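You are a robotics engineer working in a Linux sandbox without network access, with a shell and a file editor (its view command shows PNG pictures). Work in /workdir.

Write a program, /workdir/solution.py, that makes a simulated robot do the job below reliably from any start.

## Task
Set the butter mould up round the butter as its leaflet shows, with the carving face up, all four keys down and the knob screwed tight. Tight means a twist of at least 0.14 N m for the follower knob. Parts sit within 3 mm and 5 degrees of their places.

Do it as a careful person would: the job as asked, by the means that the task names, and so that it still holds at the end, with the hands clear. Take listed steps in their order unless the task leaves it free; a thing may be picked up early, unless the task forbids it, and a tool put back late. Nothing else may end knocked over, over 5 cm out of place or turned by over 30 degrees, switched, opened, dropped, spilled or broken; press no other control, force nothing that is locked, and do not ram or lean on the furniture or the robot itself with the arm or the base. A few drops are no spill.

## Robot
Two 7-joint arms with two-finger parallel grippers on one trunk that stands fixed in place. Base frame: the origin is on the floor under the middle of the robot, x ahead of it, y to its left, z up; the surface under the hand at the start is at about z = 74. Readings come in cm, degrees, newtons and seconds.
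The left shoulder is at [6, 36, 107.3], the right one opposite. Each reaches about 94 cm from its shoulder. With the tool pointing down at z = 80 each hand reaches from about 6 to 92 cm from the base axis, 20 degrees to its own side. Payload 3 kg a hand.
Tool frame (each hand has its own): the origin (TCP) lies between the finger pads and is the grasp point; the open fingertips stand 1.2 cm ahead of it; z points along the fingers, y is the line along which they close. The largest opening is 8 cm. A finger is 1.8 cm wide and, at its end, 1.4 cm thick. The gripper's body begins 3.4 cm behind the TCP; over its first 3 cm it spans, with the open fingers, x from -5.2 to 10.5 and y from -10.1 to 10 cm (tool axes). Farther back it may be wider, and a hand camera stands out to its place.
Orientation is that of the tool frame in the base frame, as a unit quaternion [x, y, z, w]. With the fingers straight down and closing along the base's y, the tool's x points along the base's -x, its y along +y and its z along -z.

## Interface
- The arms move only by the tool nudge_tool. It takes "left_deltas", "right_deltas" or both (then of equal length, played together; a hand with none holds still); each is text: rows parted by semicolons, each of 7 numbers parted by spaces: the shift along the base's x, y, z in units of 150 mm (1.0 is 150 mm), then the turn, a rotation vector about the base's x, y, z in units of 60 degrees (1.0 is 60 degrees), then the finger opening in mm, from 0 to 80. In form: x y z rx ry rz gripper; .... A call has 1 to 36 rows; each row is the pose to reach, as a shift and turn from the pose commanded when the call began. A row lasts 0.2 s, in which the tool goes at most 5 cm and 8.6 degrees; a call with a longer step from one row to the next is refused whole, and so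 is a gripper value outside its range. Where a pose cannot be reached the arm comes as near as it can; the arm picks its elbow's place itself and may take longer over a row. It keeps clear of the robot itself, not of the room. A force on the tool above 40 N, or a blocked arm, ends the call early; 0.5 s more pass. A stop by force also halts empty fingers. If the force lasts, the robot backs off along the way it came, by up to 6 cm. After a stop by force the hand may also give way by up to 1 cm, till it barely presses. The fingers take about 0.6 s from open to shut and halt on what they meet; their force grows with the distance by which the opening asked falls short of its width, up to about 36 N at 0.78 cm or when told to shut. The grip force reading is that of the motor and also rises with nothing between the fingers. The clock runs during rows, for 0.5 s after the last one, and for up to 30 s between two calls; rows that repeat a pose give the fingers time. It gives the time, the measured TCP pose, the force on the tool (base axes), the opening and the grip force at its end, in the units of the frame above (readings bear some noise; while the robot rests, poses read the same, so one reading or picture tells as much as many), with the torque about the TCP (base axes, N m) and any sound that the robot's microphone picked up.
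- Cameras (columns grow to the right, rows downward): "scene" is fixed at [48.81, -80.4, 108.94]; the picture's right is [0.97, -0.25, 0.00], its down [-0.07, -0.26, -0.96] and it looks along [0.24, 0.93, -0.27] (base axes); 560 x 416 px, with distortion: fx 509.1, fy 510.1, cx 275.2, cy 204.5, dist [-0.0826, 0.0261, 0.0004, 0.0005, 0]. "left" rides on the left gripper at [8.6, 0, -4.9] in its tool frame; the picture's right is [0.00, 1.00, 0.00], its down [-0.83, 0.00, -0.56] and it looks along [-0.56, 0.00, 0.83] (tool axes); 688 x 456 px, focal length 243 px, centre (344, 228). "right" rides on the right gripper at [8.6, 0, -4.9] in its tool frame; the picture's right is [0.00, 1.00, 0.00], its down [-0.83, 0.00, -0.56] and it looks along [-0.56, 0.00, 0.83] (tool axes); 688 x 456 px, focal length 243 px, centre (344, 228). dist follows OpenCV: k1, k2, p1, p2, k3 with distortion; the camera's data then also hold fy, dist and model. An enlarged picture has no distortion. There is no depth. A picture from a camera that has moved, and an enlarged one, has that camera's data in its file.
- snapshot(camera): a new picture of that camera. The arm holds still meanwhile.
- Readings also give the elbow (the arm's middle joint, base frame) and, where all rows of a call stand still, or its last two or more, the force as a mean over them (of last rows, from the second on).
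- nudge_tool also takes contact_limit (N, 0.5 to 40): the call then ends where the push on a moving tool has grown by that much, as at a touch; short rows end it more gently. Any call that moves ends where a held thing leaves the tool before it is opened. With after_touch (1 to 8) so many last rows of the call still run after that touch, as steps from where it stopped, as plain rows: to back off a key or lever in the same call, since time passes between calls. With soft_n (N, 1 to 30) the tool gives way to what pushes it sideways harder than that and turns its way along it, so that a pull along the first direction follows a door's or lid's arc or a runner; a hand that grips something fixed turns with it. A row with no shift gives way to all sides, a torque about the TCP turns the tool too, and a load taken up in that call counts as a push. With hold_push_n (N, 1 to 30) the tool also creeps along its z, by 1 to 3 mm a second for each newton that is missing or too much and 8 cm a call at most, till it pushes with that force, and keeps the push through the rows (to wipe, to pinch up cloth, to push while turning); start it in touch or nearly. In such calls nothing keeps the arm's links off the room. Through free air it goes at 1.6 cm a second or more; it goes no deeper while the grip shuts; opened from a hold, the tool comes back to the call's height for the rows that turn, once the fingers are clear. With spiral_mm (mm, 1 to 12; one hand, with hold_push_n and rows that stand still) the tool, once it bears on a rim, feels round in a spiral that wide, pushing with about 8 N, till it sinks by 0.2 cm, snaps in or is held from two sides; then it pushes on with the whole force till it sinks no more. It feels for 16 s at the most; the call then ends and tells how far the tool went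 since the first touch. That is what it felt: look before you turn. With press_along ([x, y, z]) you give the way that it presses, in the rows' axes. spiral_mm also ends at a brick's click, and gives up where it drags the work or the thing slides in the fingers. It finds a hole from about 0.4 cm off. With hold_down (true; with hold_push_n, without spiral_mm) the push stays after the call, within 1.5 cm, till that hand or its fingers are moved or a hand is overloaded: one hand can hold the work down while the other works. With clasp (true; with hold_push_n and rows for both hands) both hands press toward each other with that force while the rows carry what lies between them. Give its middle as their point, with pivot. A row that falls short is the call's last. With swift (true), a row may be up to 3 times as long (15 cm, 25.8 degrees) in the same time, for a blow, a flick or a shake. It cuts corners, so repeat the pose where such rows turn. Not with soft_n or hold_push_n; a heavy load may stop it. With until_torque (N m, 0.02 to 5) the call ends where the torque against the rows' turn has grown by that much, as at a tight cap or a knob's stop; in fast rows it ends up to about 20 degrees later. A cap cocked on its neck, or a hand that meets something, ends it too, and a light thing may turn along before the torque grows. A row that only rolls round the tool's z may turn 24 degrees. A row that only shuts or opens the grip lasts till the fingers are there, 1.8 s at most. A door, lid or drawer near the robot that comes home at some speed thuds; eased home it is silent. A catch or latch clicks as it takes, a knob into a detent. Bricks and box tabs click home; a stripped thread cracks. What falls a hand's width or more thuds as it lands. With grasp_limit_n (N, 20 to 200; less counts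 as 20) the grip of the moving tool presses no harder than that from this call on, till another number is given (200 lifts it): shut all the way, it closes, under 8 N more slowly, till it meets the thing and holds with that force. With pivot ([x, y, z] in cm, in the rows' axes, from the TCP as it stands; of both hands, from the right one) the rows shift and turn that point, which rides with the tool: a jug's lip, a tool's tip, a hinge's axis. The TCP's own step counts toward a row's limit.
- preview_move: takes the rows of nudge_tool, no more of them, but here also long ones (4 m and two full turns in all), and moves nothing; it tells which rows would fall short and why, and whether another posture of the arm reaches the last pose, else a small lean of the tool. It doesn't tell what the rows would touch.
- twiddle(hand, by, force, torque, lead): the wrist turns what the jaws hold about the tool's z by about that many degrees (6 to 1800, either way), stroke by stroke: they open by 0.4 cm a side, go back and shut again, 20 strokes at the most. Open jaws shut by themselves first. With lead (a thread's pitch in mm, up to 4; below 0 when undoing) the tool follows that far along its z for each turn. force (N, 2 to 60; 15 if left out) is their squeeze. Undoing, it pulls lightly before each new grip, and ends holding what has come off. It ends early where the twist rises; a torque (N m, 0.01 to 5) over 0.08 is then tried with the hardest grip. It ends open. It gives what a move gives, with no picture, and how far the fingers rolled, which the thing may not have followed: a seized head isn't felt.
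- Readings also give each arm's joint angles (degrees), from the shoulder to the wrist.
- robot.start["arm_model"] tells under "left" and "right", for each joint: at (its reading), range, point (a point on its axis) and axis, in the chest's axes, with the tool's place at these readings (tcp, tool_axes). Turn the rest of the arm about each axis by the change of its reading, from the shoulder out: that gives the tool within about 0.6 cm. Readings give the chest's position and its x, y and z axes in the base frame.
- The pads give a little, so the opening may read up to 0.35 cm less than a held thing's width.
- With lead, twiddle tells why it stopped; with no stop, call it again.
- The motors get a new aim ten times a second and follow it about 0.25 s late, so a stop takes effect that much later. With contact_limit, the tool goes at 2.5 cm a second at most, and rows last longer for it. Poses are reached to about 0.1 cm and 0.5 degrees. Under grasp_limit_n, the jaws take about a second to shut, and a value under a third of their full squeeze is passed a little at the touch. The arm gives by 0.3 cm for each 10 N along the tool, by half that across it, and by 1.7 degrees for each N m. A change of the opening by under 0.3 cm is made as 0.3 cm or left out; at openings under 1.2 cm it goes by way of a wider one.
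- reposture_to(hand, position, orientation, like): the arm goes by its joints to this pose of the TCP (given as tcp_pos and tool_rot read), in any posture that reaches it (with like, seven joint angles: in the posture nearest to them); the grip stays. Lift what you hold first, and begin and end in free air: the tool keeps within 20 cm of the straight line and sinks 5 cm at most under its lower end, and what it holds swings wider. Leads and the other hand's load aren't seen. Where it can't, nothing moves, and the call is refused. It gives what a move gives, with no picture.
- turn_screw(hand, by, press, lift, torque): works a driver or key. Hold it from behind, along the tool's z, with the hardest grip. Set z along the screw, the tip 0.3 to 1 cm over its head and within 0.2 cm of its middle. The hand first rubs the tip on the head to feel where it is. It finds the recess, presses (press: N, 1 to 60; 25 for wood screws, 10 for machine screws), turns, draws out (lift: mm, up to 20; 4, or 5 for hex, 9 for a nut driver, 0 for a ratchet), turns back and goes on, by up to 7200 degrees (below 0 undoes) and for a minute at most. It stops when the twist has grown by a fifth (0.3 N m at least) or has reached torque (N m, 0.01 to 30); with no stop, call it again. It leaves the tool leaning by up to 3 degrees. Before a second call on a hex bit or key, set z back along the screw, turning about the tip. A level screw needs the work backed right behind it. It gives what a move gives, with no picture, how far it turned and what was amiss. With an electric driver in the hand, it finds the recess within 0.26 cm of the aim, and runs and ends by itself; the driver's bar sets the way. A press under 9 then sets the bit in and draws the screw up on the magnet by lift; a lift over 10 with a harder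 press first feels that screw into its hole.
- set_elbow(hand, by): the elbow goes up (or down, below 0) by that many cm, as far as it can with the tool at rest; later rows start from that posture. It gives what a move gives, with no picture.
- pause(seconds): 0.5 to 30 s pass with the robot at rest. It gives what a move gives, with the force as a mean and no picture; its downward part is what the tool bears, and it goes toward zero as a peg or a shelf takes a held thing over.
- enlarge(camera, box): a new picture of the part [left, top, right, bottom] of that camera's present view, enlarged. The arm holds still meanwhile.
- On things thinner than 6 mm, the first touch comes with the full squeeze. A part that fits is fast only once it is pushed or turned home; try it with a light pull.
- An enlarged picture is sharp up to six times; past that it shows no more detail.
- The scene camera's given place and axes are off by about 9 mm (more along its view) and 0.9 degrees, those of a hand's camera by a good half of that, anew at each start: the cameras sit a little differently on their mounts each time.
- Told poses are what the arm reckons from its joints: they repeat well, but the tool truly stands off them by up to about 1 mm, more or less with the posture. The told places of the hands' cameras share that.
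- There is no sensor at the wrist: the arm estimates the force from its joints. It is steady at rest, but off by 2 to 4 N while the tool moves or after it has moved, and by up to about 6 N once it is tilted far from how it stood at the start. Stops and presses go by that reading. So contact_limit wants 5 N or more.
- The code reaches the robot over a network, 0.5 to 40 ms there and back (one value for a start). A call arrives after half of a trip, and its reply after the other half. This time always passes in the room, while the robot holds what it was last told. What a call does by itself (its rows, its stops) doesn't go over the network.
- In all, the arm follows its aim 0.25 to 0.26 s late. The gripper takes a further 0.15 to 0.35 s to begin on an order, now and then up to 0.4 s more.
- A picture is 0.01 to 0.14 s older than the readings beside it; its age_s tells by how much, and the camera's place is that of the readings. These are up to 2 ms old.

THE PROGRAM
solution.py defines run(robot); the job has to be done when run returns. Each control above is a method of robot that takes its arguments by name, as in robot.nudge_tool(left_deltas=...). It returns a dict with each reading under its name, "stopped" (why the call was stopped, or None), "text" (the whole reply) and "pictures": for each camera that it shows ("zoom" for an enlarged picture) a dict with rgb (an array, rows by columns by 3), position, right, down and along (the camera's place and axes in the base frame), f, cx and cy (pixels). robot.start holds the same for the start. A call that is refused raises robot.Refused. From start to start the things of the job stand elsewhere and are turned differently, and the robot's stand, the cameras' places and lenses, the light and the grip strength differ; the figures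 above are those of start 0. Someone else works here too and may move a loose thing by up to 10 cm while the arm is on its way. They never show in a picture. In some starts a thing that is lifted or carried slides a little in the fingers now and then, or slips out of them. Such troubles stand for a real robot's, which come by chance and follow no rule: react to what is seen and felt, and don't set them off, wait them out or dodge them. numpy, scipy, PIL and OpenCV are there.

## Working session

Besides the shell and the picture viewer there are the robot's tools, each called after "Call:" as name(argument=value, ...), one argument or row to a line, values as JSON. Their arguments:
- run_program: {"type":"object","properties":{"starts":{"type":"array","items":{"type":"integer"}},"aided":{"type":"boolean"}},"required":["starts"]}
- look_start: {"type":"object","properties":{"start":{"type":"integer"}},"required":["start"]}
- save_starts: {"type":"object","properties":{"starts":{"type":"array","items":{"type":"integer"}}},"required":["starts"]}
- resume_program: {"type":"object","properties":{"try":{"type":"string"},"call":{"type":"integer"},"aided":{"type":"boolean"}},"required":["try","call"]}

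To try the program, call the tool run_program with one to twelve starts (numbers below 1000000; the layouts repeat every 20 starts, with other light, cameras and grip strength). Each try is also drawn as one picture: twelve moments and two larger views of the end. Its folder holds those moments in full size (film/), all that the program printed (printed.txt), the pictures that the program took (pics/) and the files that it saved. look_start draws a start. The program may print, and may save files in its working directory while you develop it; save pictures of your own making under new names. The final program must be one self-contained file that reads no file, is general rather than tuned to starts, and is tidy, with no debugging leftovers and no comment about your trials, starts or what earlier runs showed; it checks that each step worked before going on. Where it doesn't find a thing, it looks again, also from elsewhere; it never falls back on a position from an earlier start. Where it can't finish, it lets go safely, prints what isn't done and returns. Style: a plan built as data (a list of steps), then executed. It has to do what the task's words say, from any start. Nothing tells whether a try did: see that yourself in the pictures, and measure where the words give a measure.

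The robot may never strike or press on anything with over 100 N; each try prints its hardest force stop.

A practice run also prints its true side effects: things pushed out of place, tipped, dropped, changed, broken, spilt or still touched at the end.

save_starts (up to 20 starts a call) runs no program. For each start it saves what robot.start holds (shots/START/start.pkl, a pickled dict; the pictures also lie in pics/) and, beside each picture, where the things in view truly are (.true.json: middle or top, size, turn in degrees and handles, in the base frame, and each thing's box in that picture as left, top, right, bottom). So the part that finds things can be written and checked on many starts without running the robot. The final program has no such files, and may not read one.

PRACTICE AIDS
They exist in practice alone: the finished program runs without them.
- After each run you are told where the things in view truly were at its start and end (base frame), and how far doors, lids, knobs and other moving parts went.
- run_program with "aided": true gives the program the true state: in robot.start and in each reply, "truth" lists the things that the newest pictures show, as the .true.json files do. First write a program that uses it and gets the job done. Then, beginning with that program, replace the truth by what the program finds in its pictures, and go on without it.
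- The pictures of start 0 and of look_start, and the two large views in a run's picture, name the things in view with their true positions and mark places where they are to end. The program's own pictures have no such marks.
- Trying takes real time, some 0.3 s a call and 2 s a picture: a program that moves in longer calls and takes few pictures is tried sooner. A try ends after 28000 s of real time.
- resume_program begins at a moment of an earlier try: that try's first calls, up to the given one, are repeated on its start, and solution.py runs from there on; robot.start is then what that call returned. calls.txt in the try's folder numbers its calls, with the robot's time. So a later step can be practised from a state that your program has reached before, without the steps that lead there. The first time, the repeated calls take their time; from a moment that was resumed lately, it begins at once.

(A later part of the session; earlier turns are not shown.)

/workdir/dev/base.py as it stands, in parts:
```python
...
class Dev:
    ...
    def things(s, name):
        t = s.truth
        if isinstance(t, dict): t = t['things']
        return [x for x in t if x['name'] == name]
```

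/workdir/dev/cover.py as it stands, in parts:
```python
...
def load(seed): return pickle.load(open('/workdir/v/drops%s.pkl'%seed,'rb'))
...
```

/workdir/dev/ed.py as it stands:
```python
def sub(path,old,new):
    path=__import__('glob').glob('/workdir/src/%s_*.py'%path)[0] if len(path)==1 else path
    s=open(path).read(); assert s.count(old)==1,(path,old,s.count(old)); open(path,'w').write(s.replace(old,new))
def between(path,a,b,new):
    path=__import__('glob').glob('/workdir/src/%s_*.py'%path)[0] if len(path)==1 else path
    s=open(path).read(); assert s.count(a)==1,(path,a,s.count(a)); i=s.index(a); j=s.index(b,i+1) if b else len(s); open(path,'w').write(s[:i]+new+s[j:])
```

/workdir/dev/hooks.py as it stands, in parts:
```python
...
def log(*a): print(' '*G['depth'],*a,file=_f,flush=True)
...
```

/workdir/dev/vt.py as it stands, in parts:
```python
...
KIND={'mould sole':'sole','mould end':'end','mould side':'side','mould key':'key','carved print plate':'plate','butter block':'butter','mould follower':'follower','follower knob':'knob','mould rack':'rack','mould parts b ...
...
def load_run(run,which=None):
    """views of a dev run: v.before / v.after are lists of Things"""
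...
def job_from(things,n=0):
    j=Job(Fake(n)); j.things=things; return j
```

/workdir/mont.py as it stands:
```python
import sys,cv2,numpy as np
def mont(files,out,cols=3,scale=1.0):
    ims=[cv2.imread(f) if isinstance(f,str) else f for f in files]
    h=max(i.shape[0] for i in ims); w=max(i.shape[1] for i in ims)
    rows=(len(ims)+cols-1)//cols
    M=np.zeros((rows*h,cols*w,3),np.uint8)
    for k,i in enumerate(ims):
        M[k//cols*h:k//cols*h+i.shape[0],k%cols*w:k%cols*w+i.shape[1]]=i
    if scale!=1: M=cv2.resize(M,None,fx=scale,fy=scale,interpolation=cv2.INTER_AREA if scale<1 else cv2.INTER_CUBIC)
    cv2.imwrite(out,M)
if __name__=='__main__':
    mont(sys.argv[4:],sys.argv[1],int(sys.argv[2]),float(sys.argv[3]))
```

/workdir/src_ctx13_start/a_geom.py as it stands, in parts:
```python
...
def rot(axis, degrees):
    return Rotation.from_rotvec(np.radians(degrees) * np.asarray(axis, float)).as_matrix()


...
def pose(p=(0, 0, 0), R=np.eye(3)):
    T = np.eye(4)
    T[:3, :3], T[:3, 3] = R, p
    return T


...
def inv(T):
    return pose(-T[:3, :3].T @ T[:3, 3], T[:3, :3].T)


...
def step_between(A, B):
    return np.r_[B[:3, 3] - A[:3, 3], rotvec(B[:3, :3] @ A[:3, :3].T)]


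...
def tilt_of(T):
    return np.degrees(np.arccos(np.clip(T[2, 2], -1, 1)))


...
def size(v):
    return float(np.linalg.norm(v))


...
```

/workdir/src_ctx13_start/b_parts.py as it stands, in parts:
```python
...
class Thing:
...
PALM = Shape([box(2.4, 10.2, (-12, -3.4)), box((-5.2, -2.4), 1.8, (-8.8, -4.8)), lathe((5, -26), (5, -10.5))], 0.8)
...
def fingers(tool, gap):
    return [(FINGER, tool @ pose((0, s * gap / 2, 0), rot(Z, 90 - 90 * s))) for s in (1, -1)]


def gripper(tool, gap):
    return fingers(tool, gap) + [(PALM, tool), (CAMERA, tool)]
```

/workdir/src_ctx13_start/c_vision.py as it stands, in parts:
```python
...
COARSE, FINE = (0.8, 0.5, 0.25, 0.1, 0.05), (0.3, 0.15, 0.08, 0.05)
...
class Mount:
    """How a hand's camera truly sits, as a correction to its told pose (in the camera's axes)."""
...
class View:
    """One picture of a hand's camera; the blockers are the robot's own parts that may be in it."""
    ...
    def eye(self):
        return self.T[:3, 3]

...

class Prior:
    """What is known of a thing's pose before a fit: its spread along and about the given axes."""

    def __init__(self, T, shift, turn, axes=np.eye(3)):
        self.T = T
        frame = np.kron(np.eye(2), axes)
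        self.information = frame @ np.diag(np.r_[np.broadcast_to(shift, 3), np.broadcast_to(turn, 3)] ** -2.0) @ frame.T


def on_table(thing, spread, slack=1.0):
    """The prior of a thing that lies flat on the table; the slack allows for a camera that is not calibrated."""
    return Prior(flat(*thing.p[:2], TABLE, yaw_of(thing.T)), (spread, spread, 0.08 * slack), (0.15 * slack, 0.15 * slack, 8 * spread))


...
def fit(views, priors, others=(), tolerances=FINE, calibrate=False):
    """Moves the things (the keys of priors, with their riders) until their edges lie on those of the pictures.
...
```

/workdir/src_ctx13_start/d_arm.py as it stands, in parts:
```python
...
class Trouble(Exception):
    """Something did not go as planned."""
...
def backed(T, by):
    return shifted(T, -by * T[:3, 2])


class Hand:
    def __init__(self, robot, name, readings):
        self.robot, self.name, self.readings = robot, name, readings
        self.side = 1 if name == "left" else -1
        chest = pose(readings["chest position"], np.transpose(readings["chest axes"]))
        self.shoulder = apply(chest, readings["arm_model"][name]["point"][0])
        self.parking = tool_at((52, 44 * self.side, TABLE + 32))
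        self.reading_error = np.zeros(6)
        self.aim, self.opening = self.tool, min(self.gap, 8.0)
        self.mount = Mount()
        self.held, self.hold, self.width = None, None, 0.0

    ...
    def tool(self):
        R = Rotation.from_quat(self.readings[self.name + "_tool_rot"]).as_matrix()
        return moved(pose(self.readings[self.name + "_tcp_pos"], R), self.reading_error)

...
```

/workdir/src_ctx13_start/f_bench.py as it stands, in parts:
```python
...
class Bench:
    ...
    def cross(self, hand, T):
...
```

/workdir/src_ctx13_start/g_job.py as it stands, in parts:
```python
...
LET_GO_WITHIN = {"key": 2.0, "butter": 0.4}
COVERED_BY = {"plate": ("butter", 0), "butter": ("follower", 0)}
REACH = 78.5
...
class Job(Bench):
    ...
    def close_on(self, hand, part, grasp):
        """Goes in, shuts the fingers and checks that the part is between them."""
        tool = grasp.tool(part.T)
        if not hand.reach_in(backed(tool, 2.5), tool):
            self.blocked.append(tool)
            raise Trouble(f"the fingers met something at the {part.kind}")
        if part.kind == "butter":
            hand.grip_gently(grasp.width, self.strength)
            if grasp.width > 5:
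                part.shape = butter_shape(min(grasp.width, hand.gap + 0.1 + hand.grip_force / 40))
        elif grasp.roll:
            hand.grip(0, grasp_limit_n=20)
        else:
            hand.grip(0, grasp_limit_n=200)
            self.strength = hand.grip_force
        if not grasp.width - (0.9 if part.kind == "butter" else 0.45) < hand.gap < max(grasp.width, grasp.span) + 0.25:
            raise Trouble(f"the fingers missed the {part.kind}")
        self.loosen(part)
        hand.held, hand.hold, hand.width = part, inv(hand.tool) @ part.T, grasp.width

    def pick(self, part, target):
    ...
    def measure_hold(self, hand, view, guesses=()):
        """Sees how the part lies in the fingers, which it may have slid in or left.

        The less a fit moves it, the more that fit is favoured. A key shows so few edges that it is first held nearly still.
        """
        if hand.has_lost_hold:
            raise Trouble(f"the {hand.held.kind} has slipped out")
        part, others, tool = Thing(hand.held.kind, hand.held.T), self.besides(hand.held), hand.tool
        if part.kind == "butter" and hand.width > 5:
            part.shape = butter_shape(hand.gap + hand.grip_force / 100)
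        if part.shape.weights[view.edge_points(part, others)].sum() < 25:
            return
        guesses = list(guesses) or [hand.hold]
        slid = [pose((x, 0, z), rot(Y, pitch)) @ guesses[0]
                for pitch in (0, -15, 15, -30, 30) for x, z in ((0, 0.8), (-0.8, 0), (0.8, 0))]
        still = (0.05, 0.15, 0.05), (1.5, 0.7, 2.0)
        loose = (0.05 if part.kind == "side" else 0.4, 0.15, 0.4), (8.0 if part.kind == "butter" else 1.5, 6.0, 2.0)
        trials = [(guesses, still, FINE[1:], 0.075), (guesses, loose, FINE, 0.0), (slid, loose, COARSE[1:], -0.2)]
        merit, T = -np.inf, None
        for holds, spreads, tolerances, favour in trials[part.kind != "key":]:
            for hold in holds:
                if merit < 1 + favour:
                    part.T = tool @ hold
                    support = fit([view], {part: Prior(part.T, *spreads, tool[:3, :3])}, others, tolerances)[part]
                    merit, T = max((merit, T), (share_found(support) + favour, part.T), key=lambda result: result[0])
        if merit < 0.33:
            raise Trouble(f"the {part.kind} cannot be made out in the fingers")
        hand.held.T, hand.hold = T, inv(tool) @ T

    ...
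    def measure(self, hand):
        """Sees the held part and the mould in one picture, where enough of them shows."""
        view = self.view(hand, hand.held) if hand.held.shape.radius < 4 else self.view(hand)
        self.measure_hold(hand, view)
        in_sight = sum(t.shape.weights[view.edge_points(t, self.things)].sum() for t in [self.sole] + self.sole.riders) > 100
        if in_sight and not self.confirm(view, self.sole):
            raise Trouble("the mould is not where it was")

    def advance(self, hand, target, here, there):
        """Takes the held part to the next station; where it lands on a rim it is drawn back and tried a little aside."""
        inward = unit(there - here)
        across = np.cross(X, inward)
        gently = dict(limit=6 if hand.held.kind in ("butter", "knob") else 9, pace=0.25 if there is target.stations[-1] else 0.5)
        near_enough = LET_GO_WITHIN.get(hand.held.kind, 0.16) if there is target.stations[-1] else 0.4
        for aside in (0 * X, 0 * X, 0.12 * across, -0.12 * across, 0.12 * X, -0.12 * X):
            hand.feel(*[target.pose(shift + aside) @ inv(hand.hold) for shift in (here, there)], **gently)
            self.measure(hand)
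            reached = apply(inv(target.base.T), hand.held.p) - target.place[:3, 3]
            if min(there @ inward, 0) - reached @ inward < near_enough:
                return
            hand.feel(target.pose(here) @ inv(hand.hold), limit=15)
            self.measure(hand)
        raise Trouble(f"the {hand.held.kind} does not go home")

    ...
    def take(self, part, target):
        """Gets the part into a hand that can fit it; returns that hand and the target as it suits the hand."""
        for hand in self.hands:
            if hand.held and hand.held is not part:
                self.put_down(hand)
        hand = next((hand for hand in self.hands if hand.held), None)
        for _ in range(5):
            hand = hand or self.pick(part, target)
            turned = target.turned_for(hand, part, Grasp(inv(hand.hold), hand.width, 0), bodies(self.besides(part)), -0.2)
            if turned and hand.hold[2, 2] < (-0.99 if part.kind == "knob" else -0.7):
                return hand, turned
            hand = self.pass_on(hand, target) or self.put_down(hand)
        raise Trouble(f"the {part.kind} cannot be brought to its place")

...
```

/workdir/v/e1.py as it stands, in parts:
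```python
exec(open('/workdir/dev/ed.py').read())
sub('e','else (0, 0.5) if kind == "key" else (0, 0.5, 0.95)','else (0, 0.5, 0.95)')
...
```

```bash
cd /workdir; for r in runs/0{45,46,48,49,50,52,56,57,58,59,60,61,62}_*; do echo "== ${r#runs/}"; cut -c1-200 $r/log.txt | head -12; done; echo == 047; cut -c1-160 runs/047_start62/log.txt | head -24
```

```text
== 045_start69

 5.4: 5.6>5.31/1.2 5.6>5.34/1.3 
 5.3: 5.3>5.18/4.4 5.3>5.34/1.4 
 5.25: 5.3>5.28/1.8 5.4>5.18/4.1 
 5.205: 6.2>5.25/2.4 5.5>5.18/4.4 5.3>5.18/0.1 
 5.18: 5.2>5.18/0.1 
== 046_start62

 5.4: 5.5>5.50/0.0 5.5>5.50/0.1 
 5.3: 5.5>5.26/2.4 5.5>5.46/0.0 
 5.25: 6.0>5.22/3.2 5.5>5.26/2.3 
 5.205: 5.4>5.24/3.1 5.8>5.22/2.9 5.5>5.12/6.2 5.5>5.26/2.7 6.0>5.22/2.8 6.0>5.26/2.5 6.0>5.22/3.1 6.0>5.26/2.8 5.5>5.22/3.3 5.6>5.26/2.5 6.0>5.22/2.9 5.2>5.16/5.3 5.5>5.22/3.7 5.5>5.26/2.0 6.0>5.22/2
 5.18: 6.0>5.14/5.7 5.5>5.16/0.1 
== 048_start69

 5.33: 5.57>5.38>5.38/2.7(1.2s) 5.63>5.38>5.38/1.7(1.3s) 5.63>5.38>5.38/0.9(1.2s) 2.6 2.3 1.7 3.4 2.4 2.6 1.8 0.2 2.7 2.2 3.4 3.6 2.3 2.4 1.9 2.8 2.3 3.7 3.7 2.5 1.3 2.5 2.8 1.0 3.4 2.5 1.3 
 5.3: 5.63>5.18>5.18/3.7(0.7s) 5.60>5.34>5.34/1.8(1.3s) 5.63>5.22>5.22/3.8(1.2s) 4.4 4.2 3.9 2.1 2.9 3.8 6.3 2.3 2.3 2.3 1.9 3.8 3.3 4.2 4.4 2.4 2.2 4.2 2.4 2.6 2.3 3.9 2.3 2.8 1.8 1.4 2.9 
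 5.27: 5.54>5.34>5.31/2.3(1.2s) 5.54>5.31>5.31/2.2(1.2s) 5.60>5.18>5.18/3.5(1.3s) 3.8 3.3 4.2 4.1 3.5 2.7 2.1 0.0 BREAK 5.63 4.74 15.0 5.25
== 049_start69
T 13 two.16/200 w 5.37 5.22 4.67
T 28 two.16/200 w 5.04 4.9 4.9
T 38 two.16/200 w 4.79 4.67 4.67
T 45 two.10 w 4.56 4.48 4.48
two.10 B........T . 2.1 B 4.9
two.13 B........ . 2.3 B 3.8
two.16 ......... . 2.5 B 0.0
two.16/200 ..TB.TBT. . 2.3 B 4.2
staged.16 ........B . 2.7 B 1.2
w 4.56
== 050_start69
T 0 made w 5.37 5.22 5.22
T 1 back w 5.04 4.93 4.93
T 2 back.5 w 4.82 4.74 4.74
T 4 back w 4.70 4.54 4.54
made T. . 2.7 B 0.0
    4.61/2.7
back TT . 0.0 B 0.0
   
back.5 T . 0.0 B 0.0
   
w 4.70
== 052_start54

5.36: 5.40/1.3 5.40/0.3 5.40/0.1 5.38/1.9 
5.32: 5.38/2.0 5.35/2.3 5.23/3.0 5.21/3.5 
5.28: 4.94/5.6 5.33/2.2 5.18/2.8 5.16/3.2 
5.24: 5.16/3.5 4.90/6.1 5.30/2.8 5.26/1.3 
5.20: 5.26/2.3 5.23/2.4 (4.87/16.4)5.23/1.0 (4.87/16.9)5.23/6.6 
== 056_start89
trigger near 162
5.36 o....o.ooo..o.....oo..........o.o.. plain 5.40/1.1 
5.34 .................B........B........ plain 5.38/2.2 5.22/3.5(5.22/3.5) 5.22/4.1(5.22/3.4)
5.32 ...BB.BBB..BB.....B....B.....B...BB plain 5.37/2.4 5.22/3.2(5.22/3.7) 5.22/3.7(5.22/3.3) 5.22/3.1(5.22/3.2) 5.22/3.1(5.22/3.3) 5.22/3.6(5.22/3.0)
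5.3 ........B..B.BB.B......B.......B..B plain 5.36/2.3 5.18/3.5(5.18/3.8) 5.18/4.6(5.18/3.5) 5.22/3.7(5.22/3.4) 5.22/3.6(5.22/3.1) 5.22/3.5(5.22/3.3)
5.28 BBB...BB.....B.......Booo plain 5.33/1.8 5.22/3.4(5.22/3.4) 5.22/3.8(5.22/3.7) 5.18/4.0(5.18/4.1) 5.22/3.7(5.22/3.4) 5.22/3.8(5.22/3.3)
5.26 o plain 5.25/0.1 
== 057_start42
trigger near 63
5.36 o.o.oo.oo..o.oo.o plain 5.38/0.4 
5.34 ..oo..o.ooo...ooo plain 5.36/0.5 
5.32 ..oo.oooo...ooo.o plain 5.36/0.5 
5.3 ...............B plain 5.33/1.6 5.25/0.1(4.95/13.7)
== 058_start42
5.28 5.27/0.1 5.30/0.5 5.30/1.0 5.30/0.7 lift 5.30/0.9 5.29/1.3 dF -1.9 None
5.26 5.32/2.2 5.32/2.0 5.32/2.1 5.32/2.1 lift 5.29/1.0 5.30/1.8 dF -3.1 None
5.24 5.27/1.3 5.25/1.2 5.25/0.8 5.27/1.1 lift 5.29/1.6 5.32/2.4 dF 0.5 None
5.2 4.90/14.2 5.24/1.1 5.24/0.7 5.24/0.5 lift 5.24/0.6 5.29/2.9 dF -3.0 None
5.15 4.86/14.8 5.19/5.7 5.17/2.3 5.17/1.2 lift 5.19/2.0 5.25/3.1 dF -1.8 None
5.1 4.81/15.2 5.15/1.0 4.79/14.2 5.13/1.2 lift 5.08/0.1 5.13/1.9 dF -3.1 None
5.05 4.78/15.4 5.12/1.1 5.08/0.7 5.08/1.6 lift 5.10/1.7 5.13/2.6 dF -1.3 None
5.0 5.03/1.9 5.05/2.2 5.05/2.3 5.05/2.5 lift 5.07/2.1 5.03/2.2 dF -4.5 None
4.95 5.00/3.5 5.00/3.3 5.00/3.5 5.00/3.2 lift 5.00/2.9 5.00/3.1 dF -4.7 None
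4.9 4.96/3.8 4.96/4.1 4.96/4.1 4.96/3.9 lift 4.96/3.7 4.96/3.8 dF -5.9 None
4.8 4.90/4.3 4.93/5.2 4.93/4.8 4.93/5.1 lift 4.93/4.8 4.93/5.2 dF -6.0 None
0 4.33/19.3 4.33/19.0 4.33/19.2 4.33/18.5 lift 4.33/19.3 4.33/19.3 dF -4.1 None
== 059_start42
5.10 5.13/1.6 5.12/0.0 5.12/1.6 5.12/0.5 
5.05 5.13/2.8 5.13/1.8 5.12/2.2 5.12/2.0 
5.00 5.02/3.1 5.02/3.5 5.02/3.1 5.02/3.8 lift 5.02/2.8 5.02/3.0 5.02/3.6 5.02/3.6 5.02/3.1 5.02/2.6
5.00 5.02/3.8 5.02/3.8 5.02/3.6 5.02/3.4 lift 5.02/4.0 5.02/3.2! 5.02/3.2 5.02/3.5 5.02/3.2 5.02/3.8
5.00 4.74/15.8 4.74/15.0 4.74/15.2 4.74/14.8 
4.95 4.69/16.1 5.03/1.1 4.69/15.1 4.69/15.1 
4.90 4.67/16.3 4.66/15.6 4.66/16.4 4.66/16.0 
4.85 4.64/17.1 4.62/16.5 4.62/16.0 4.62/16.3 
4.80 4.61/17.0 4.57/16.2 4.57/16.7 4.57/16.5 
4.75 4.56/17.5 4.56/17.7 4.56/17.0 4.56/16.4 
== 060_start42
6.31/0.0 z77.55 t257.0
-6 6.70/0.1 z77.56 t261.8 ['fingers rolled: -6.0', 'strokes: 1'] 6.70/0.0 z77.56 t264.4
6 6.43/0.0 z77.59 t270.5 ['fingers rolled: 6.0', 'strokes: 1'] 6.43/0.2 z77.59 t273.0
-12 6.34/0.0 z77.61 t279.0 ['fingers rolled: -12.0', 'strokes: 1'] 6.34/0.0 z77.61 t281.5
12 6.21/0.0 z77.62 t287.4 ['fingers rolled: 12.0', 'strokes: 1'] 6.21/0.1 z77.62 t289.9
== 061_start42
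5.22/3.0 5.22/3.1
4.90/15.3 5.25/0.8
later 5.22/0.9
up 5.24/1.4 -0.6 None
up 5.24/0.7 -1.5 None
up 5.24/0.7 -2.5 None
up 5.24/0.8 -3.2 None
up 5.24/0.9 -3.5 None
up 5.24/1.0 -3.1 None
== 062_start42
.31 2T2TTTT1T15TT0 last 4.99/2.2 peak 4.67/15.4
.45 2TTTTT22TT0TTT last 4.96/1.9 peak 4.67/16.1
.55 1TTTTT122TTTTT last 5.02/2.0 peak 4.66/15.8
.7 3TTTTTT22T1330 last 4.98/2.3 peak 4.67/16.5
.85 T1TTT2T123212T last 5.01/2.1 peak 4.67/15.9
1.0 TT2T1TT11TTTTT last 5.01/1.6 peak 4.66/15.8
.31/200 TT1TTTTT235TTT last 4.95/3.0 peak 4.66/15.9
.6/200 1TTTT1TT12TTT1 last 5.01/1.8 peak 4.67/15.5
s.55 2T1T2TT11111TT last 5.01/1.7 peak 4.66/18.6
== 047

move20
 1.30s 5.50/0.0 5.20/0.0 5.20/0.0 5.20/0.0 5.20/0.1
 1.30s 5.50/0.1 5.20/0.1 5.20/0.0 5.20/0.0 5.20/0.0
 1.30s 5.50/0.1 5.20/0.1 5.20/0.1 5.20/0.1 5.20/0.0
 1.30s 6.00/0.1 5.20/0.1 5.20/0.0 5.20/0.2 5.20/0.1
 1.30s 5.52/0.1 5.22/0.0 5.22/0.1 5.22/0.1 5.22/0.0
 1.30s 6.00/0.1 5.20/0.0 5.20/0.0 5.20/0.0 5.20/0.0
 1.30s 6.00/0.0 5.20/0.1 5.20/0.0 5.20/0.2 5.20/0.1
 1.30s 6.00/0.0 5.20/0.1 5.20/0.0 5.20/0.2 5.20/0.0

only20
 1.90s 5.20/0.1 5.20/0.2 5.20/0.0 5.20/0.1 5.20/0.1
 1.80s 5.22/0.1 5.22/0.0 5.22/0.1 5.22/0.1 5.22/0.1
 1.80s 5.20/0.1 5.20/0.1 5.20/0.0 5.20/0.0 5.20/0.0
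 1.90s 5.20/0.0 5.20/0.1 5.20/0.1 5.20/0.0 5.20/0.0
 2.00s 5.20/0.1 5.20/0.0 5.20/0.0 5.20/0.0 5.20/0.0
 1.70s 5.20/0.1 5.20/0.2 5.20/0.1 5.20/0.1 5.20/0.0
 1.70s 5.20/0.0 5.20/0.1 5.20/0.1 5.20/0.1 5.20/0.1
 2.00s 5.20/0.1 5.20/0.1 5.20/0.0 5.20/0.0 5.20/0.1

move200
 1.30s 5.20/0.0 5.20/0.1 5.20/0.1 5.20/0.1 5.20/0.0
 1.30s 5.20/0.1 5.20/0.1 5.20/0.0 5.20/0.0 5.20/0.1
```

```bash
cd /workdir; export OMP_NUM_THREADS=1 OPENBLAS_NUM_THREADS=1; cat > v/e.py <<'E'
exec(open('/workdir/dev/ed.py').read())
between('g','''        guesses = list(guesses) or [hand.hold]''','''        merit, T = -np.inf, None''','''        guesses = list(guesses) or [hand.hold]
        pivoted = [pose(R=rot(Y, pitch)) @ guesses[0] for pitch in (0, -15, 15, -30, 30)]
        sunk = [pose(z * Z) @ hold for hold in pivoted for z in (0.0, 0.9)]
        shoved = [pose(x * X) @ hold for hold in pivoted for x in (-0.8, 0.8) if part.kind != "side"]
        still = (0.05, 0.15, 0.05), (1.5, 0.7, 2.0)
        loose = (0.05 if part.kind == "side" else 0.4, 0.15, 0.4), (8.0 if part.kind == "butter" else 1.5, 6.0, 2.0)
        trials = [(guesses, still, FINE[1:], 0.075), (guesses, loose, FINE, 0.0),
                  (sunk, loose, COARSE[1:], -0.2), (shoved, loose, COARSE[1:], -0.3)]
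''')
sub('g','''        The less a fit moves it, the more that fit is favoured. A key shows so few edges that it is first held nearly still.
''','''        The less a fit moves it, the more that fit is favoured. A key shows so few edges that it is first held nearly still,
        and a side shows too little of its ends to be moved lengthwise.
''')
sub('g','''        hand.held, hand.hold, hand.width = part, inv(hand.tool) @ part.T, grasp.width
''','''        hand.held, hand.hold, hand.width, hand.jams = part, inv(hand.tool) @ part.T, grasp.width, 0
''')
sub('g','''            self.measure(hand)
        raise Trouble(f"the {hand.held.kind} does not go home")''','''            self.measure(hand)
        hand.jams += 1
        raise Trouble(f"the {hand.held.kind} does not go home")''')
sub('g','''        """Gets the part into a hand that can fit it; returns that hand and the target as it suits the hand."""
        for hand in self.hands:
            if hand.held and hand.held is not part:
''','''        """Gets the part into a hand that can fit it; returns that hand and the target as it suits the hand.

        A part that has jammed may lie otherwise in the fingers than it seems to, and is taken afresh.
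        """
        for hand in self.hands:
            if hand.held and (hand.held is not part or hand.jams >= JAMS_BEFORE_REGRASP.get(part.kind, 2)):
''')
sub('g','''COVERED_BY =''','''JAMS_BEFORE_REGRASP = {"side": 1}
COVERED_BY =''')
sub('d','''self.held, self.hold, self.width = None, None, 0.0''','''self.held, self.hold, self.width, self.jams = None, None, 0.0, 0''')
E
cat dev/ed.py; python3 v/e.py; grep -n -A22 "def measure_hold" src/g_job.py | tail -14; cat v/hold3.py | cut -c1-200
```

```text
def sub(path,old,new):
    path=__import__('glob').glob('/workdir/src/%s_*.py'%path)[0] if len(path)==1 else path
    s=open(path).read(); assert s.count(old)==1,(path,old,s.count(old)); open(path,'w').write(s.replace(old,new))
def between(path,a,b,new):
    path=__import__('glob').glob('/workdir/src/%s_*.py'%path)[0] if len(path)==1 else path
    s=open(path).read(); assert s.count(a)==1,(path,a,s.count(a)); i=s.index(a); j=s.index(b,i+1) if b else len(s); open(path,'w').write(s[:i]+new+s[j:])
234-        if part.kind == "butter" and hand.width > 5:
235-            part.shape = butter_shape(hand.gap + hand.grip_force / 100)
236-        if part.shape.weights[view.edge_points(part, others)].sum() < 25:
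237-            return
238-        guesses = list(guesses) or [hand.hold]
239-        pivoted = [pose(R=rot(Y, pitch)) @ guesses[0] for pitch in (0, -15, 15, -30, 30)]
240-        sunk = [pose(z * Z) @ hold for hold in pivoted for z in (0.0, 0.9)]
241-        shoved = [pose(x * X) @ hold for hold in pivoted for x in (-0.8, 0.8) if part.kind != "side"]
242-        still = (0.05, 0.15, 0.05), (1.5, 0.7, 2.0)
243-        loose = (0.05 if part.kind == "side" else 0.4, 0.15, 0.4), (8.0 if part.kind == "butter" else 1.5, 6.0, 2.0)
244-        trials = [(guesses, still, FINE[1:], 0.075), (guesses, loose, FINE, 0.0),
245-                  (sunk, loose, COARSE[1:], -0.2), (shoved, loose, COARSE[1:], -0.3)]
246-        merit, T = -np.inf, None
247-        for holds, spreads, tolerances, favour in trials[part.kind != "key":]:
exec(open('/workdir/dev/vt.py').read())
import sys,collections
def mk(l):
    T=l['told']; m=Mount(); m.error=l['mount']; m.known=True
    pic=dict(right=T[:3,0],down=T[:3,1],along=T[:3,2],position=T[:3,3],f=l['f'],cx=l['middle'][0]+0.5,cy=l['middle'][1]+0.5,rgb=cv2.imdecode(l['rgb'],1))
    return View(pic,m,fingers(l['tool'],l['gap'])+[(PALM,backed(l['tool'],0.3))]+gripper(l['otool'],l['ogap']))
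out=[]
for run in sys.argv[2:]:
  for d in sorted(glob.glob('/workdir/runs/%s*'%run)):
    f=open(d+'/log.pkl','rb')
    while True:
        try: l=pickle.load(f)
        except Exception: break
        if l.get('held') is None or not l['truth']: continue
        things=[Thing(k,T) for k,T in l['before']]; held=things[l['held']]; kind=held.kind
        tr=[t for t in l['truth'] if KIND.get(t['name'])==kind]
        if not tr or l['gap']<0.5: continue
        tr=min(tr,key=lambda t:size(np.array(t['centre'])-held.centre)); view=mk(l); tool=l['tool']; others=[t for t in things if t is not held]
        part=Thing(kind,held.T)
        if kind=='butter' and l['gap']>4.6: part.shape=butter_shape(l['gap']+0.04)
        if part.shape.weights[view.edge_points(part,others)].sum()<25: continue
        shifts, turns = (0.05 if kind == "side" else 0.4, 0.15, 0.4), (8.0 if kind == "butter" else 1.5, 6.0, 2.0)
        hold=inv(tool)@held.T
        def one(h,tol):
            part.T=tool@h; s=fit([view],{part:Prior(part.T,shifts,turns,tool[:3,:3])},others,tol)[part]
            return dict(share=float(share_found(s)),hits=s[0],n=s[1],err=size(part.centre-tr['centre']),dt=tilt_of(part.T)-tr['tilt'],move=step_between(hold,inv(tool)@part.T))
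        first=one(hold,FINE); sl=[]
        if first['share']<0.82 or first['err']>0.35 or abs(first['dt'])>4:
            sl=[one(pose((x,0,z),rot(Y,p))@hold,COARSE[1:]) for p in (0,-15,15,-30,30) for x,z in((0,0.8),(-0.8,0),(0.8,0))]
        out.append((d[-12:],l['tag'],kind,first,sl))
    pickle.dump(out,open(sys.argv[1],'wb'))
```

```bash
cd /workdir; export OMP_NUM_THREADS=1 OPENBLAS_NUM_THREADS=1; cat > v/t.py <<'E'
exec(open('/workdir/dev/vt.py').read())
import types
for r,n,sq in (('074_start212',61,-12),('074_start209',66,-12),('068_start165',45,0),('063_start104',43,0),('069_start176',40,0),('064_start106',12,0),('065_start117',71,-4),('067_start150',38,0)):
    v=load_run(r,[n])[n]; l=v.log
    if l.get('held') is None:
        kind={'063_start104':'butter','064_start106':'end','065_start117':'key','067_start150':'butter','068_start165':'side','069_start176':'butter'}[r]
        held=min((t for t in v.before if t.kind==kind),key=lambda t:size(t.centre-l['tool'][:3,3]))
    else: held=v.before[l['held']]
    j=job_from(v.before); tool=l['tool']; hold=inv(tool)@held.T
    h=types.SimpleNamespace(has_lost_hold=False,held=held,tool=tool,width=5.4 if held.kind=='butter' else 1,gap=l['gap'],grip_force=4,hold=hold)
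    g=[pose(R=rot(X,sq))@hold] if sq else []
    t0=time.process_time()
    try: j.measure_hold(h,v,g)
    except Trouble as e: print(r,e); continue
    tr=min((np.array(t['centre']) for t in l['truth'] if KIND.get(t['name'])==held.kind),key=lambda c:size(c-held.centre))
    print(r,n,held.kind,inv(h.hold)[:3,3],inv(h.hold)[:3,2],'err',tr-held.centre,'%.1fs'%(time.process_time()-t0))
E
python3 v/t.py
```

```text
074_start212 61 side [-0.693 -0.066  5.496] [ 0.128 -0.016 -0.992] err [-0.066  0.843  0.03 ] 0.7s
074_start209 66 side [-0.021  0.041  6.716] [ 0.004 -0.177 -0.984] err [-0.63   0.142 -0.119] 0.1s
068_start165 45 side [0.063 0.026 6.556] [-0.003 -0.003 -1.   ] err [ 0.019 -0.03   0.084] 0.6s
063_start104 43 butter [0.046 0.018 2.559] [-0.008 -0.004 -1.   ] err [-0.011  0.118 -0.03 ] 5.8s
069_start176 40 butter [0.73  0.028 2.41 ] [ 0.019 -0.003 -1.   ] err [-0.023 -0.185  0.035] 2.1s
064_start106 12 end [ 0.01  -0.095  7.376] [-0.002  0.001 -1.   ] err [ 0.032 -0.07  -0.032] 1.0s
065_start117 71 key [-0.015 -0.007  6.407] [ 0.012 -0.008 -1.   ] err [-0.045 -0.025  0.009] 0.5s
067_start150 38 butter [-0.602  0.16   2.913] [ 0.507 -0.028 -0.862] err [ 0.739  0.09  -0.037] 2.9s
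```

```bash
cd /workdir; export OMP_NUM_THREADS=1 OPENBLAS_NUM_THREADS=1; grep -n "def step_between" -A8 src/a_geom.py; grep -n "def moved" -A5 src/a_geom.py; cat v/keys_ev.py | cut -c1-220; grep -n "v65\|v66\|v67" runs/074_start209/log.txt | cut -c1-150
```

```text
58:def step_between(A, B):
59-    return np.r_[B[:3, 3] - A[:3, 3], rotvec(B[:3, :3] @ A[:3, :3].T)]
60-
61-
62-def is_near(A, B, shift, turn):
63-    step = step_between(A, B)
64-    return size(step[:3]) < shift and size(step[3:]) < turn
65-
66-
53:def moved(T, step):
54-    """T shifted by step[:3] and turned about its own origin by step[3:], in base axes."""
55-    return pose(T[:3, 3] + step[:3], rot(step[3:], 1.0) @ T[:3, :3])
56-
57-
58-def step_between(A, B):
exec(open('/workdir/dev/vt.py').read())
seqs=pickle.load(open('/workdir/v/keys.pkl','rb'))
def mk(l):
    T=l['told']; m=Mount(); m.error=l['mount']; m.known=True
    pic=dict(right=T[:3,0],down=T[:3,1],along=T[:3,2],position=T[:3,3],f=l['f'],cx=l['middle'][0]+0.5,cy=l['middle'][1]+0.5,rgb=cv2.imdecode(l['rgb'],1))
    return View(pic,m,fingers(l['tool'],l['gap'])+[(PALM,backed(l['tool'],0.3))]+gripper(l['otool'],l['ogap']))
LOOSE=((0.4,0.15,0.4),(1.5,6,2))
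def measure(l,view,hold,stages):
    things=[Thing(k,T) for k,T in l['before']]; held=things[l['held']]; others=[t for t in things if t is not held]; tool=l['tool']
    part=Thing('key',tool@hold); results=[]
    if part.shape.weights[view.edge_points(part,others)].sum()<25: return hold,-1
    slid=[pose((x,0,z),rot(Y,p))@hold for p in (0,-15,15,-30,30) for x,z in((0,0.8),(-0.8,0),(0.8,0))]
    for k,(which,tol,pr,doubt) in enumerate(stages):
        if results and max(r[0] for r in results)>1-doubt: break
        for h in ([hold] if which=='h' else slid):
            part.T=tool@h
            results.append((share_found(fit([view],{part:Prior(part.T,*pr,tool[:3,:3])},others,tol)[part])-doubt,k,part.T))
    s,k,T=max(results,key=lambda r:r[0]); return inv(tool)@T,k
S=('s',COARSE[1:],LOOSE,0.21)
V={'now':[('h',FINE,LOOSE,0),S],
   'tightA':[('h',FINE[1:],((0.03,0.1,0.03),(1,0.4,1)),0),('h',FINE,LOOSE,0.1),('s',COARSE[1:],LOOSE,0.26)],
   'tightB':[('h',FINE[2:],((0.015,0.1,0.015),(1,0.2,1)),0),('h',FINE,LOOSE,0.14),('s',COARSE[1:],LOOSE,0.28)],
   'tightC':[('h',FINE[1:],((0.02,0.1,0.06),(1,0.3,1)),0),('h',FINE,((0.15,0.1,0.4),(1,2,1)),0.1),('s',COARSE[1:],LOOSE,0.26)]}
S2=('s',COARSE[1:],LOOSE,0.28)
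V['D']=[('h',FINE[1:],((0.03,0.1,0.03),(1,0.4,1)),0),('h',FINE,LOOSE,0.06),S2]
V['E']=[('h',FINE[1:],((0.04,0.1,0.04),(1,1.0,1)),0),('h',FINE,LOOSE,0.1),S2]
V['F']=[('h',FINE[1:],((0.06,0.1,0.06),(1,1.5,1)),0),('h',FINE,LOOSE,0.1),S2]
V['G']=[('h',FINE[1:],((0.05,0.15,0.05),(1.5,0.7,2)),0),('h',FINE,LOOSE,0.075),S2]
out={}
for name in sys.argv[1:]:
    rows=[]
    for q in seqs:
        hold=inv(q[0]['tool'])@q[0]['before'][q[0]['held']][1]
        for i,l in enumerate(q):
            hold,k=measure(l,mk(l),hold,V[name])
            if l['tr']:
                p=Thing('key',l['tool']@hold); e=(p.centre-l['tr']['centre'])@l['tool'][:3,:3]
                rows.append((l['run'],l['tag'],i,k,e,tilt_of(p.T)-l['tr']['tilt'],l['tr']['tilt'],l['gap']))
    pickle.dump(rows,open('/workdir/v/kev_%s.pkl'%name,'wb'))
141:  measure_hold v65 tcp[-0.02 -0.03  6.72] lean[ 0.  0. -1.]  true[-0.07  0.11 -0.02] 
142:  measure_hold v66 tcp[-0.01 -0.04  6.74] lean[ 0.  0. -1.] sid 59/63 true[-0.07  0.13 -0.04] 
143:  confirm v66 True sole@[65.25 -0.47 75.48]/89/t0 step[ 0.21  0.02  0.09  0.03 -0.1   0.04] sol 19/26 end 121/137 end 100/118 pla 45/56 but 68/76 
145:  measure_hold v67 tcp[-0.02 -0.03  6.75] lean[ 0.  0. -1.] sid 58/64 true[-0.15  0.06 -0.05] 
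146:  confirm v67 True sole@[65.23 -0.43 75.51]/89/t0 step[-0.02  0.05  0.03  0.05  0.03  0.05] sol 18/24 end 33/41 end 82/93 pla 45/54 but 61/64 sid 
```

```bash
cd /workdir; export OMP_NUM_THREADS=1 OPENBLAS_NUM_THREADS=1; cat > v/e.py <<'E'
exec(open('/workdir/dev/ed.py').read())
between('c','class Prior:','def on_table','''class Prior:
    """What is known of a thing's pose before a fit: the spread of one of its points and of its turn, in the given axes."""

    def __init__(self, T, shift, turn, axes=np.eye(3), pivot=None):
        self.T = T
        lever = np.zeros((3, 3)) if pivot is None else np.radians(np.cross(np.eye(3), pivot - T[:3, 3])).T
        frame = np.block([[axes.T, axes.T @ lever], [np.zeros((3, 3)), axes.T]])
        self.information = frame.T @ np.diag(np.r_[np.broadcast_to(shift, 3), np.broadcast_to(turn, 3)] ** -2.0) @ frame


''')
sub('g','''                    support = fit([view], {part: Prior(part.T, *spreads, tool[:3, :3])}, others, tolerances)[part]
''','''                    support = fit([view], {part: Prior(part.T, *spreads, tool[:3, :3], tool[:3, 3])}, others, tolerances)[part]
''')
E
python3 v/e.py; cat > v/hold4.py <<'E'
exec(open('/workdir/dev/vt.py').read())
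import types
if sys.argv[1]=='old':
    for f in ('c_vision','g_job'): exec(open('/workdir/src_ctx13_start/%s.py'%f).read())
elif len(sys.argv)>2: exec(open('/workdir/src/g_job.py').read().replace(*sys.argv[2:4]))
def mk(l):
    T=l['told']; m=Mount(); m.error=l['mount']; m.known=True
    pic=dict(right=T[:3,0],down=T[:3,1],along=T[:3,2],position=T[:3,3],f=l['f'],cx=l['middle'][0]+0.5,cy=l['middle'][1]+0.5,rgb=cv2.imdecode(l['rgb'],1))
    return View(pic,m,fingers(l['tool'],l['gap'])+[(PALM,backed(l['tool'],0.3))]+gripper(l['otool'],l['ogap']))
out=[]; j=job_from([])
for d in sorted(glob.glob('/workdir/runs/07[134]*')):
    f=open(d+'/log.pkl','rb'); last=None
    while True:
        try: l=pickle.load(f)
        except Exception: break
        if l.get('held') is None or l['gap']<0.5: last=None; continue
        j.things=[Thing(k,T) for k,T in l['before']]; held=j.things[l['held']]; tool=l['tool']; key=(l['hand'],l['held']); g=[]
        if key!=last:
            hold=inv(tool)@held.T; after=inv(tool)@l['after'][l['held']][1]; roll=step_between(hold,after)[3]
            if abs(roll)>2.5 and held.kind!='butter': g=[pose(R=rot(X,4*round(roll/4)))@hold]
            i=0
        last=key; held.T=tool@hold; i+=1
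        if i>6: continue
        h=types.SimpleNamespace(has_lost_hold=False,held=held,tool=tool,width=5.4 if held.kind=='butter' and l['gap']>4.6 else 1,gap=l['gap'],grip_force=4,hold=hold)
        ok=1
        try: j.measure_hold(h,mk(l),g)
        except Trouble as e: ok=0
        hold=h.hold
        tr=[t for t in l['truth'] or [] if KIND.get(t['name'])==held.kind]
        if tr:
            tr=min(tr,key=lambda t:size(np.array(t['centre'])-held.centre))
            out.append((d[-12:],l['tag'],held.kind,i,ok,(held.centre-tr['centre'])@tool[:3,:3],tilt_of(held.T)-tr['tilt']))
pickle.dump(out,open('/workdir/v/h4_%s.pkl'%sys.argv[1],'wb'))
E
cat > v/h4rep.py <<'E'
import pickle,sys,numpy as np
np.set_printoptions(precision=3,suppress=True)
R={n:pickle.load(open('/workdir/v/h4_%s.pkl'%n,'rb')) for n in sys.argv[1:]}
for k in ('end','plate','butter','side','key','follower','knob'):
    for n,r in R.items():
        q=[x for x in r if x[2]==k]; e=np.array([x[5] for x in q]); t=np.array([x[6] for x in q]); m=np.linalg.norm(e,axis=1)
        print('%-8s %-4s n%d fail%d rms%s p90 %.2f >.3:%d >.5:%d tilt %.2f >3:%d'%(k,n,len(q),sum(1-x[4] for x in q),np.sqrt((np.clip(e,-.4,.4)**2).mean(0)),np.percentile(m,90),(m>.3).sum(),(m>.5).sum(),np.sqrt((np.clip(t,-3,3)**2).mean()),(abs(t)>3).sum()))
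E
(timeout 570 python3 v/hold4.py old &  timeout 570 python3 v/hold4.py new; wait); python3 v/h4rep.py old new
```

```text
end      old  n197 fail0 rms[0.07  0.064 0.067] p90 0.16 >.3:0 >.5:0 tilt 0.31 >3:0
end      new  n197 fail0 rms[0.07  0.064 0.067] p90 0.16 >.3:0 >.5:0 tilt 0.31 >3:0
plate    old  n121 fail0 rms[0.094 0.082 0.069] p90 0.18 >.3:0 >.5:0 tilt 0.23 >3:0
plate    new  n121 fail0 rms[0.094 0.082 0.069] p90 0.18 >.3:0 >.5:0 tilt 0.23 >3:0
butter   old  n93 fail0 rms[0.094 0.083 0.061] p90 0.18 >.3:2 >.5:1 tilt 0.37 >3:0
butter   new  n93 fail1 rms[0.093 0.084 0.061] p90 0.18 >.3:2 >.5:1 tilt 0.34 >3:0
side     old  n306 fail0 rms[0.17  0.069 0.067] p90 0.72 >.3:42 >.5:42 tilt 0.52 >3:0
side     new  n306 fail0 rms[0.161 0.066 0.065] p90 0.72 >.3:36 >.5:36 tilt 0.44 >3:0
key      old  n354 fail0 rms[0.08  0.064 0.054] p90 0.16 >.3:1 >.5:1 tilt 0.68 >3:9
key      new  n354 fail0 rms[0.079 0.064 0.051] p90 0.16 >.3:1 >.5:1 tilt 0.60 >3:4
follower old  n79 fail0 rms[0.091 0.084 0.204] p90 0.30 >.3:7 >.5:0 tilt 0.67 >3:2
follower new  n79 fail0 rms[0.091 0.081 0.203] p90 0.30 >.3:7 >.5:0 tilt 0.64 >3:3
knob     old  n96 fail0 rms[0.111 0.073 0.1  ] p90 0.22 >.3:0 >.5:0 tilt 0.70 >3:0
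knob     new  n96 fail0 rms[0.111 0.073 0.1  ] p90 0.22 >.3:0 >.5:0 tilt 0.69 >3:0
```

```bash
cd /workdir; python3 - <<'E'
import pickle,numpy as np
np.set_printoptions(precision=2,suppress=True)
o=pickle.load(open('v/h4_old.pkl','rb')); n=pickle.load(open('v/h4_new.pkl','rb'))
for a,b in zip(o,n):
    if (b[2]=='butter' and (not b[4] or np.linalg.norm(b[5])>.3)) or (b[2]=='side' and b[0]=='074_start212' and 60<b[1]<64) or (b[2] in('key','follower') and (abs(b[6])>3 or np.linalg.norm(b[5])>.4)): print(a[:5],a[5],'%.1f'%a[6],b[4],b[5],'%.1f'%b[6])
E
grep -n -A8 "closings" runs/074_start213/log.txt | cut -c1-170 | head -12
```

```text
('071_start181', 45, 'butter', 1, 1) [ 0.25  0.02 -7.87] 1.9 0 [ 0.24 -0.09 -8.01] 0.3
('071_start181', 110, 'key', 5, 1) [ 0.09 -0.09 -0.12] 5.2 1 [ 0.05 -0.09 -0.09] 4.9
('071_start181', 113, 'key', 1, 1) [-0.39 -0.03  0.43] -8.7 1 [-0.4  -0.03  0.44] -8.8
('071_start186', 104, 'follower', 1, 1) [-0.01  0.17 -0.17] -3.0 1 [-0.03  0.17 -0.15] -3.6
('071_start186', 105, 'follower', 2, 1) [ 0.05  0.13 -0.14] -7.5 1 [ 0.19  0.09 -0.34] -5.5
('071_start186', 106, 'follower', 3, 1) [ 0.05  0.16 -0.18] -7.2 1 [ 0.1   0.07 -0.24] -5.5
('071_start188', 89, 'key', 5, 1) [-0.01  0.05 -0.14] 5.2 1 [-0.02  0.05 -0.13] 5.0
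('073_start200', 129, 'key', 1, 1) [-0.04 -0.    0.02] -0.7 1 [-0.06 -0.    0.07] -3.7
('074_start209', 48, 'butter', 4, 1) [0.28 0.07 0.09] 0.5 1 [0.29 0.07 0.09] 0.7
('074_start212', 61, 'side', 1, 1) [-0.85 -0.01  0.02] 0.1 1 [-0.12 -0.05 -0.04] -0.1
('074_start212', 62, 'side', 2, 1) [-0.72  0.07  0.11] 0.8 1 [0.01 0.04 0.03] 0.4
('074_start212', 63, 'side', 3, 1) [-0.68  0.05  0.13] 1.5 1 [0.07 0.03 0.03] 1.0
79:  closings 42N n29 5.12>4.98/4.1 5.12>5.15/2.1 5.13>5.12/1.5 5.15>5.18/0.3 5.17>5.18/0.0 5.19>5.18/0.3 5.19>5.18/1.6 5.19>5.18/0.8 5.21>5.25/0.0 5.23>5.25/0.0 5.25>5.2
80-  measure_hold v42 tcp[0.27 0.07 2.43] lean[-0.17 -0.01 -0.98] but 59/62 true[ 0.04 -0.16 -0.02] 
81-  measure_hold v43 tcp[0.27 0.07 2.51] lean[-0.17 -0.   -0.98] but 60/64 true[-0.03 -0.02  0.02] 
82-  confirm v43 True sole@[63.1   7.34 75.44]/178/t0 step[ 0.03  0.03  0.    0.03 -0.06 -0.05] sol 66/84 end 164/205 pla 30/33 true[-0.   -0.14 -0.04] 
83-  measure off[-0.04 -0.    7.44  0.02  0.38 -0.03] F[-1.4  1.8 -3.2] ae[0.04 0.03 0.02] 
84-  measure_hold v44 tcp[0.28 0.07 2.48] lean[-0.18 -0.   -0.98] but 58/62 true[-0.01 -0.01  0.02] 
85-  confirm v44 True sole@[63.06  7.31 75.42]/178/t0 step[-0.04 -0.02 -0.02  0.1   0.09  0.09] sol 58/64 end 9/9 end 121/160 pla 13/14 true[ 0.04 -0.11 -0.02] 
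86-  measure off[-0.04 -0.1   1.06  0.54  0.05 -0.1 ] F[ 0.1  0.9 -4.7] ae[0.01 0.09 0.01] 
87-  measure_hold v45 tcp[0.27 0.07 2.49] lean[-0.17  0.   -0.98] but 59/62 true[-0.04 -0.05 -0.02] 
```

```bash
cd /workdir; cat runs/060_start42/solution.py | cut -c1-200; echo ----; cat runs/050_start69/solution.py | cut -c1-200; echo ----; cat runs/051_start69/log.txt | cut -c1-300; sed -n 24,47p runs/047_start62/log.txt | cut -c1-100 | awk 'NR%3==0||/^[a-z]/'
```

```text
import time, numpy as np
def run(robot):
    f=open('log.txt','w')
    def g(o,dz=0,**k): return robot.nudge_tool(right_deltas="0 0 %f 0 0 0 %.2f"%(dz/15,o*10),**k)
    def S(r): return '%.2f/%.1f z%.2f t%.1f'%(r['right_finger_gap'],r['right_grip_force'],r['right_tcp_pos'][2],r['t'])
    def T(r): return [l[:300] for l in r['text'].split('\n') if not l.startswith(('left_','right_','t:','chest','left joints','right joints','stops so far'))]
    print(S(g(6.3,grasp_limit_n=20)),file=f)
    for by,force,lead in ((-6,4,-1),(6,4,-1),(-12,4,-4),(12,4,-4)):
        try:
            r=robot.twiddle(hand='right',by=by,force=force,lead=lead)
            print(by,S(r),T(r),S(robot.pause(seconds=2)),file=f,flush=True)
        except robot.Refused as e: print('refused',e,file=f)
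        g(6.3)
    g(8)
----
N=120; PLAN="""{"made":(.25,made),"back":(.25,back),"back.5":(.25,lambda a:back(a,0.5))}"""
import time, random, numpy as np
def run(robot):
    f=open('log.txt','w')
    def g(o,dz=0,**k): return robot.nudge_tool(right_deltas="0 0 %f 0 0 0 %.2f"%(dz/15,o*10),**k)
    def end(r):
        time.sleep(2); p=robot.pause(seconds=0.5); return p['right_finger_gap'],p['right_grip_force'],r['right_finger_gap']
    def two(a,s=0.31,lim=20):
        g(a+1.0,grasp_limit_n=lim); g(a+s,0.2); time.sleep(0.6); return end(g(a,-0.2))
    def staged(a,step):
        g(a+0.3+3*step,grasp_limit_n=20); g(a+0.3+3*step,0.2); return end(g(a,-0.2))
    def only(a):
        g(a+1.0,grasp_limit_n=20); g(a+0.31); return end(g(a))
    def made(a,ask=0.12):
        g(a+1.0,grasp_limit_n=20); g(a+0.3,0.2); time.sleep(0.6); return end(g(a+ask,-0.2))
    def back(a,s=0.31,up=0.13):
        g(a+1.0,grasp_limit_n=20); g(a+s,0.2); time.sleep(0.6)
        return end(robot.nudge_tool(right_deltas="0 0 %f 0 0 0 %.2f; 0 0 %f 0 0 0 %.2f"%(-0.1/15,a*10,-0.2/15,(a+up)*10)))
    P=eval(PLAN,locals()|globals())
    w=5.37; est=[w]*3; res={k:[] for k in P}; n=0
    for i in range(N):
        k=list(P)[i%len(P)]; d,proc=P[k]
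        gap,F,mid=proc(w-d)
        if F<0.5 and gap<w-0.04:
            res[k].append('T'); print('T',i,k,'w %.2f'%w,gap,mid,file=f,flush=True); n+=1
            if n>=4: break
            a=gap-0.3
            while a>2.5:
                gap,F,_=two(a)
                if F>0.9: break
                a-=0.1
            else: break
            w=gap+F/25; est=[w]
        else:
            res[k].append('B' if gap<w-d+0.02 else 'o' if F<1.2 else '.'); res.setdefault(k+'L',[]).append('%.2f/%.1f'%(gap,F))
            if res[k][-1]=='.' and n: est.append(gap+F/25); w=np.mean(est[-12:])
            res.setdefault(k+'F',[]).append((res[k][-1],F))
    for k in P:
        print(k,''.join(res[k]),*['%s %.1f'%(c,np.mean([F for x,F in res.get(k+'F',[]) if x==c] or 0)) for c in '.B'],file=f)
        print('   ',*res.get(k+'L',[])[:10],file=f)
    print('w %.2f'%w,file=f); g(7)
----
5.28>5.18/3.9 5.28>5.18/4.3 5.30>5.18/3.9 5.24>5.18/3.8 5.30>5.22/3.4 5.30>5.18/3.7 5.28>5.18/3.4 5.24>5.18/3.7 5.28>5.18/3.5 5.30>5.18/3.7 5.33>5.22/3.8 5.30>5.18/3.9 none 5.24>5.18/3.6 5.26>5.18/4.3 5.28>5.18/4.1 5.36>5.22/3.5 5.26>5.18/3.6 5.33>5.18/3.9 5.28>5.18/3.7 5.26>5.18/3.4 5.28>5.18/4.2 5
 1.30s 5.20/0.0 5.20/0.1 5.20/0.0 5.20/0.0 5.20/0.0
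 1.30s 5.20/0.1 5.20/0.0 5.20/0.1 5.20/0.1 5.20/0.0
only200
 1.10s 5.20/0.1 5.20/0.1 5.20/0.1 5.20/0.0 5.20/0.0
 1.10s 5.20/0.1 5.20/0.1 5.20/0.0 5.20/0.0 5.20/0.0
butter
 1.30s 6.00/0.0 4.80s 5.26/2.1
 1.30s 5.48/0.1 4.70s 5.16/5.1
```

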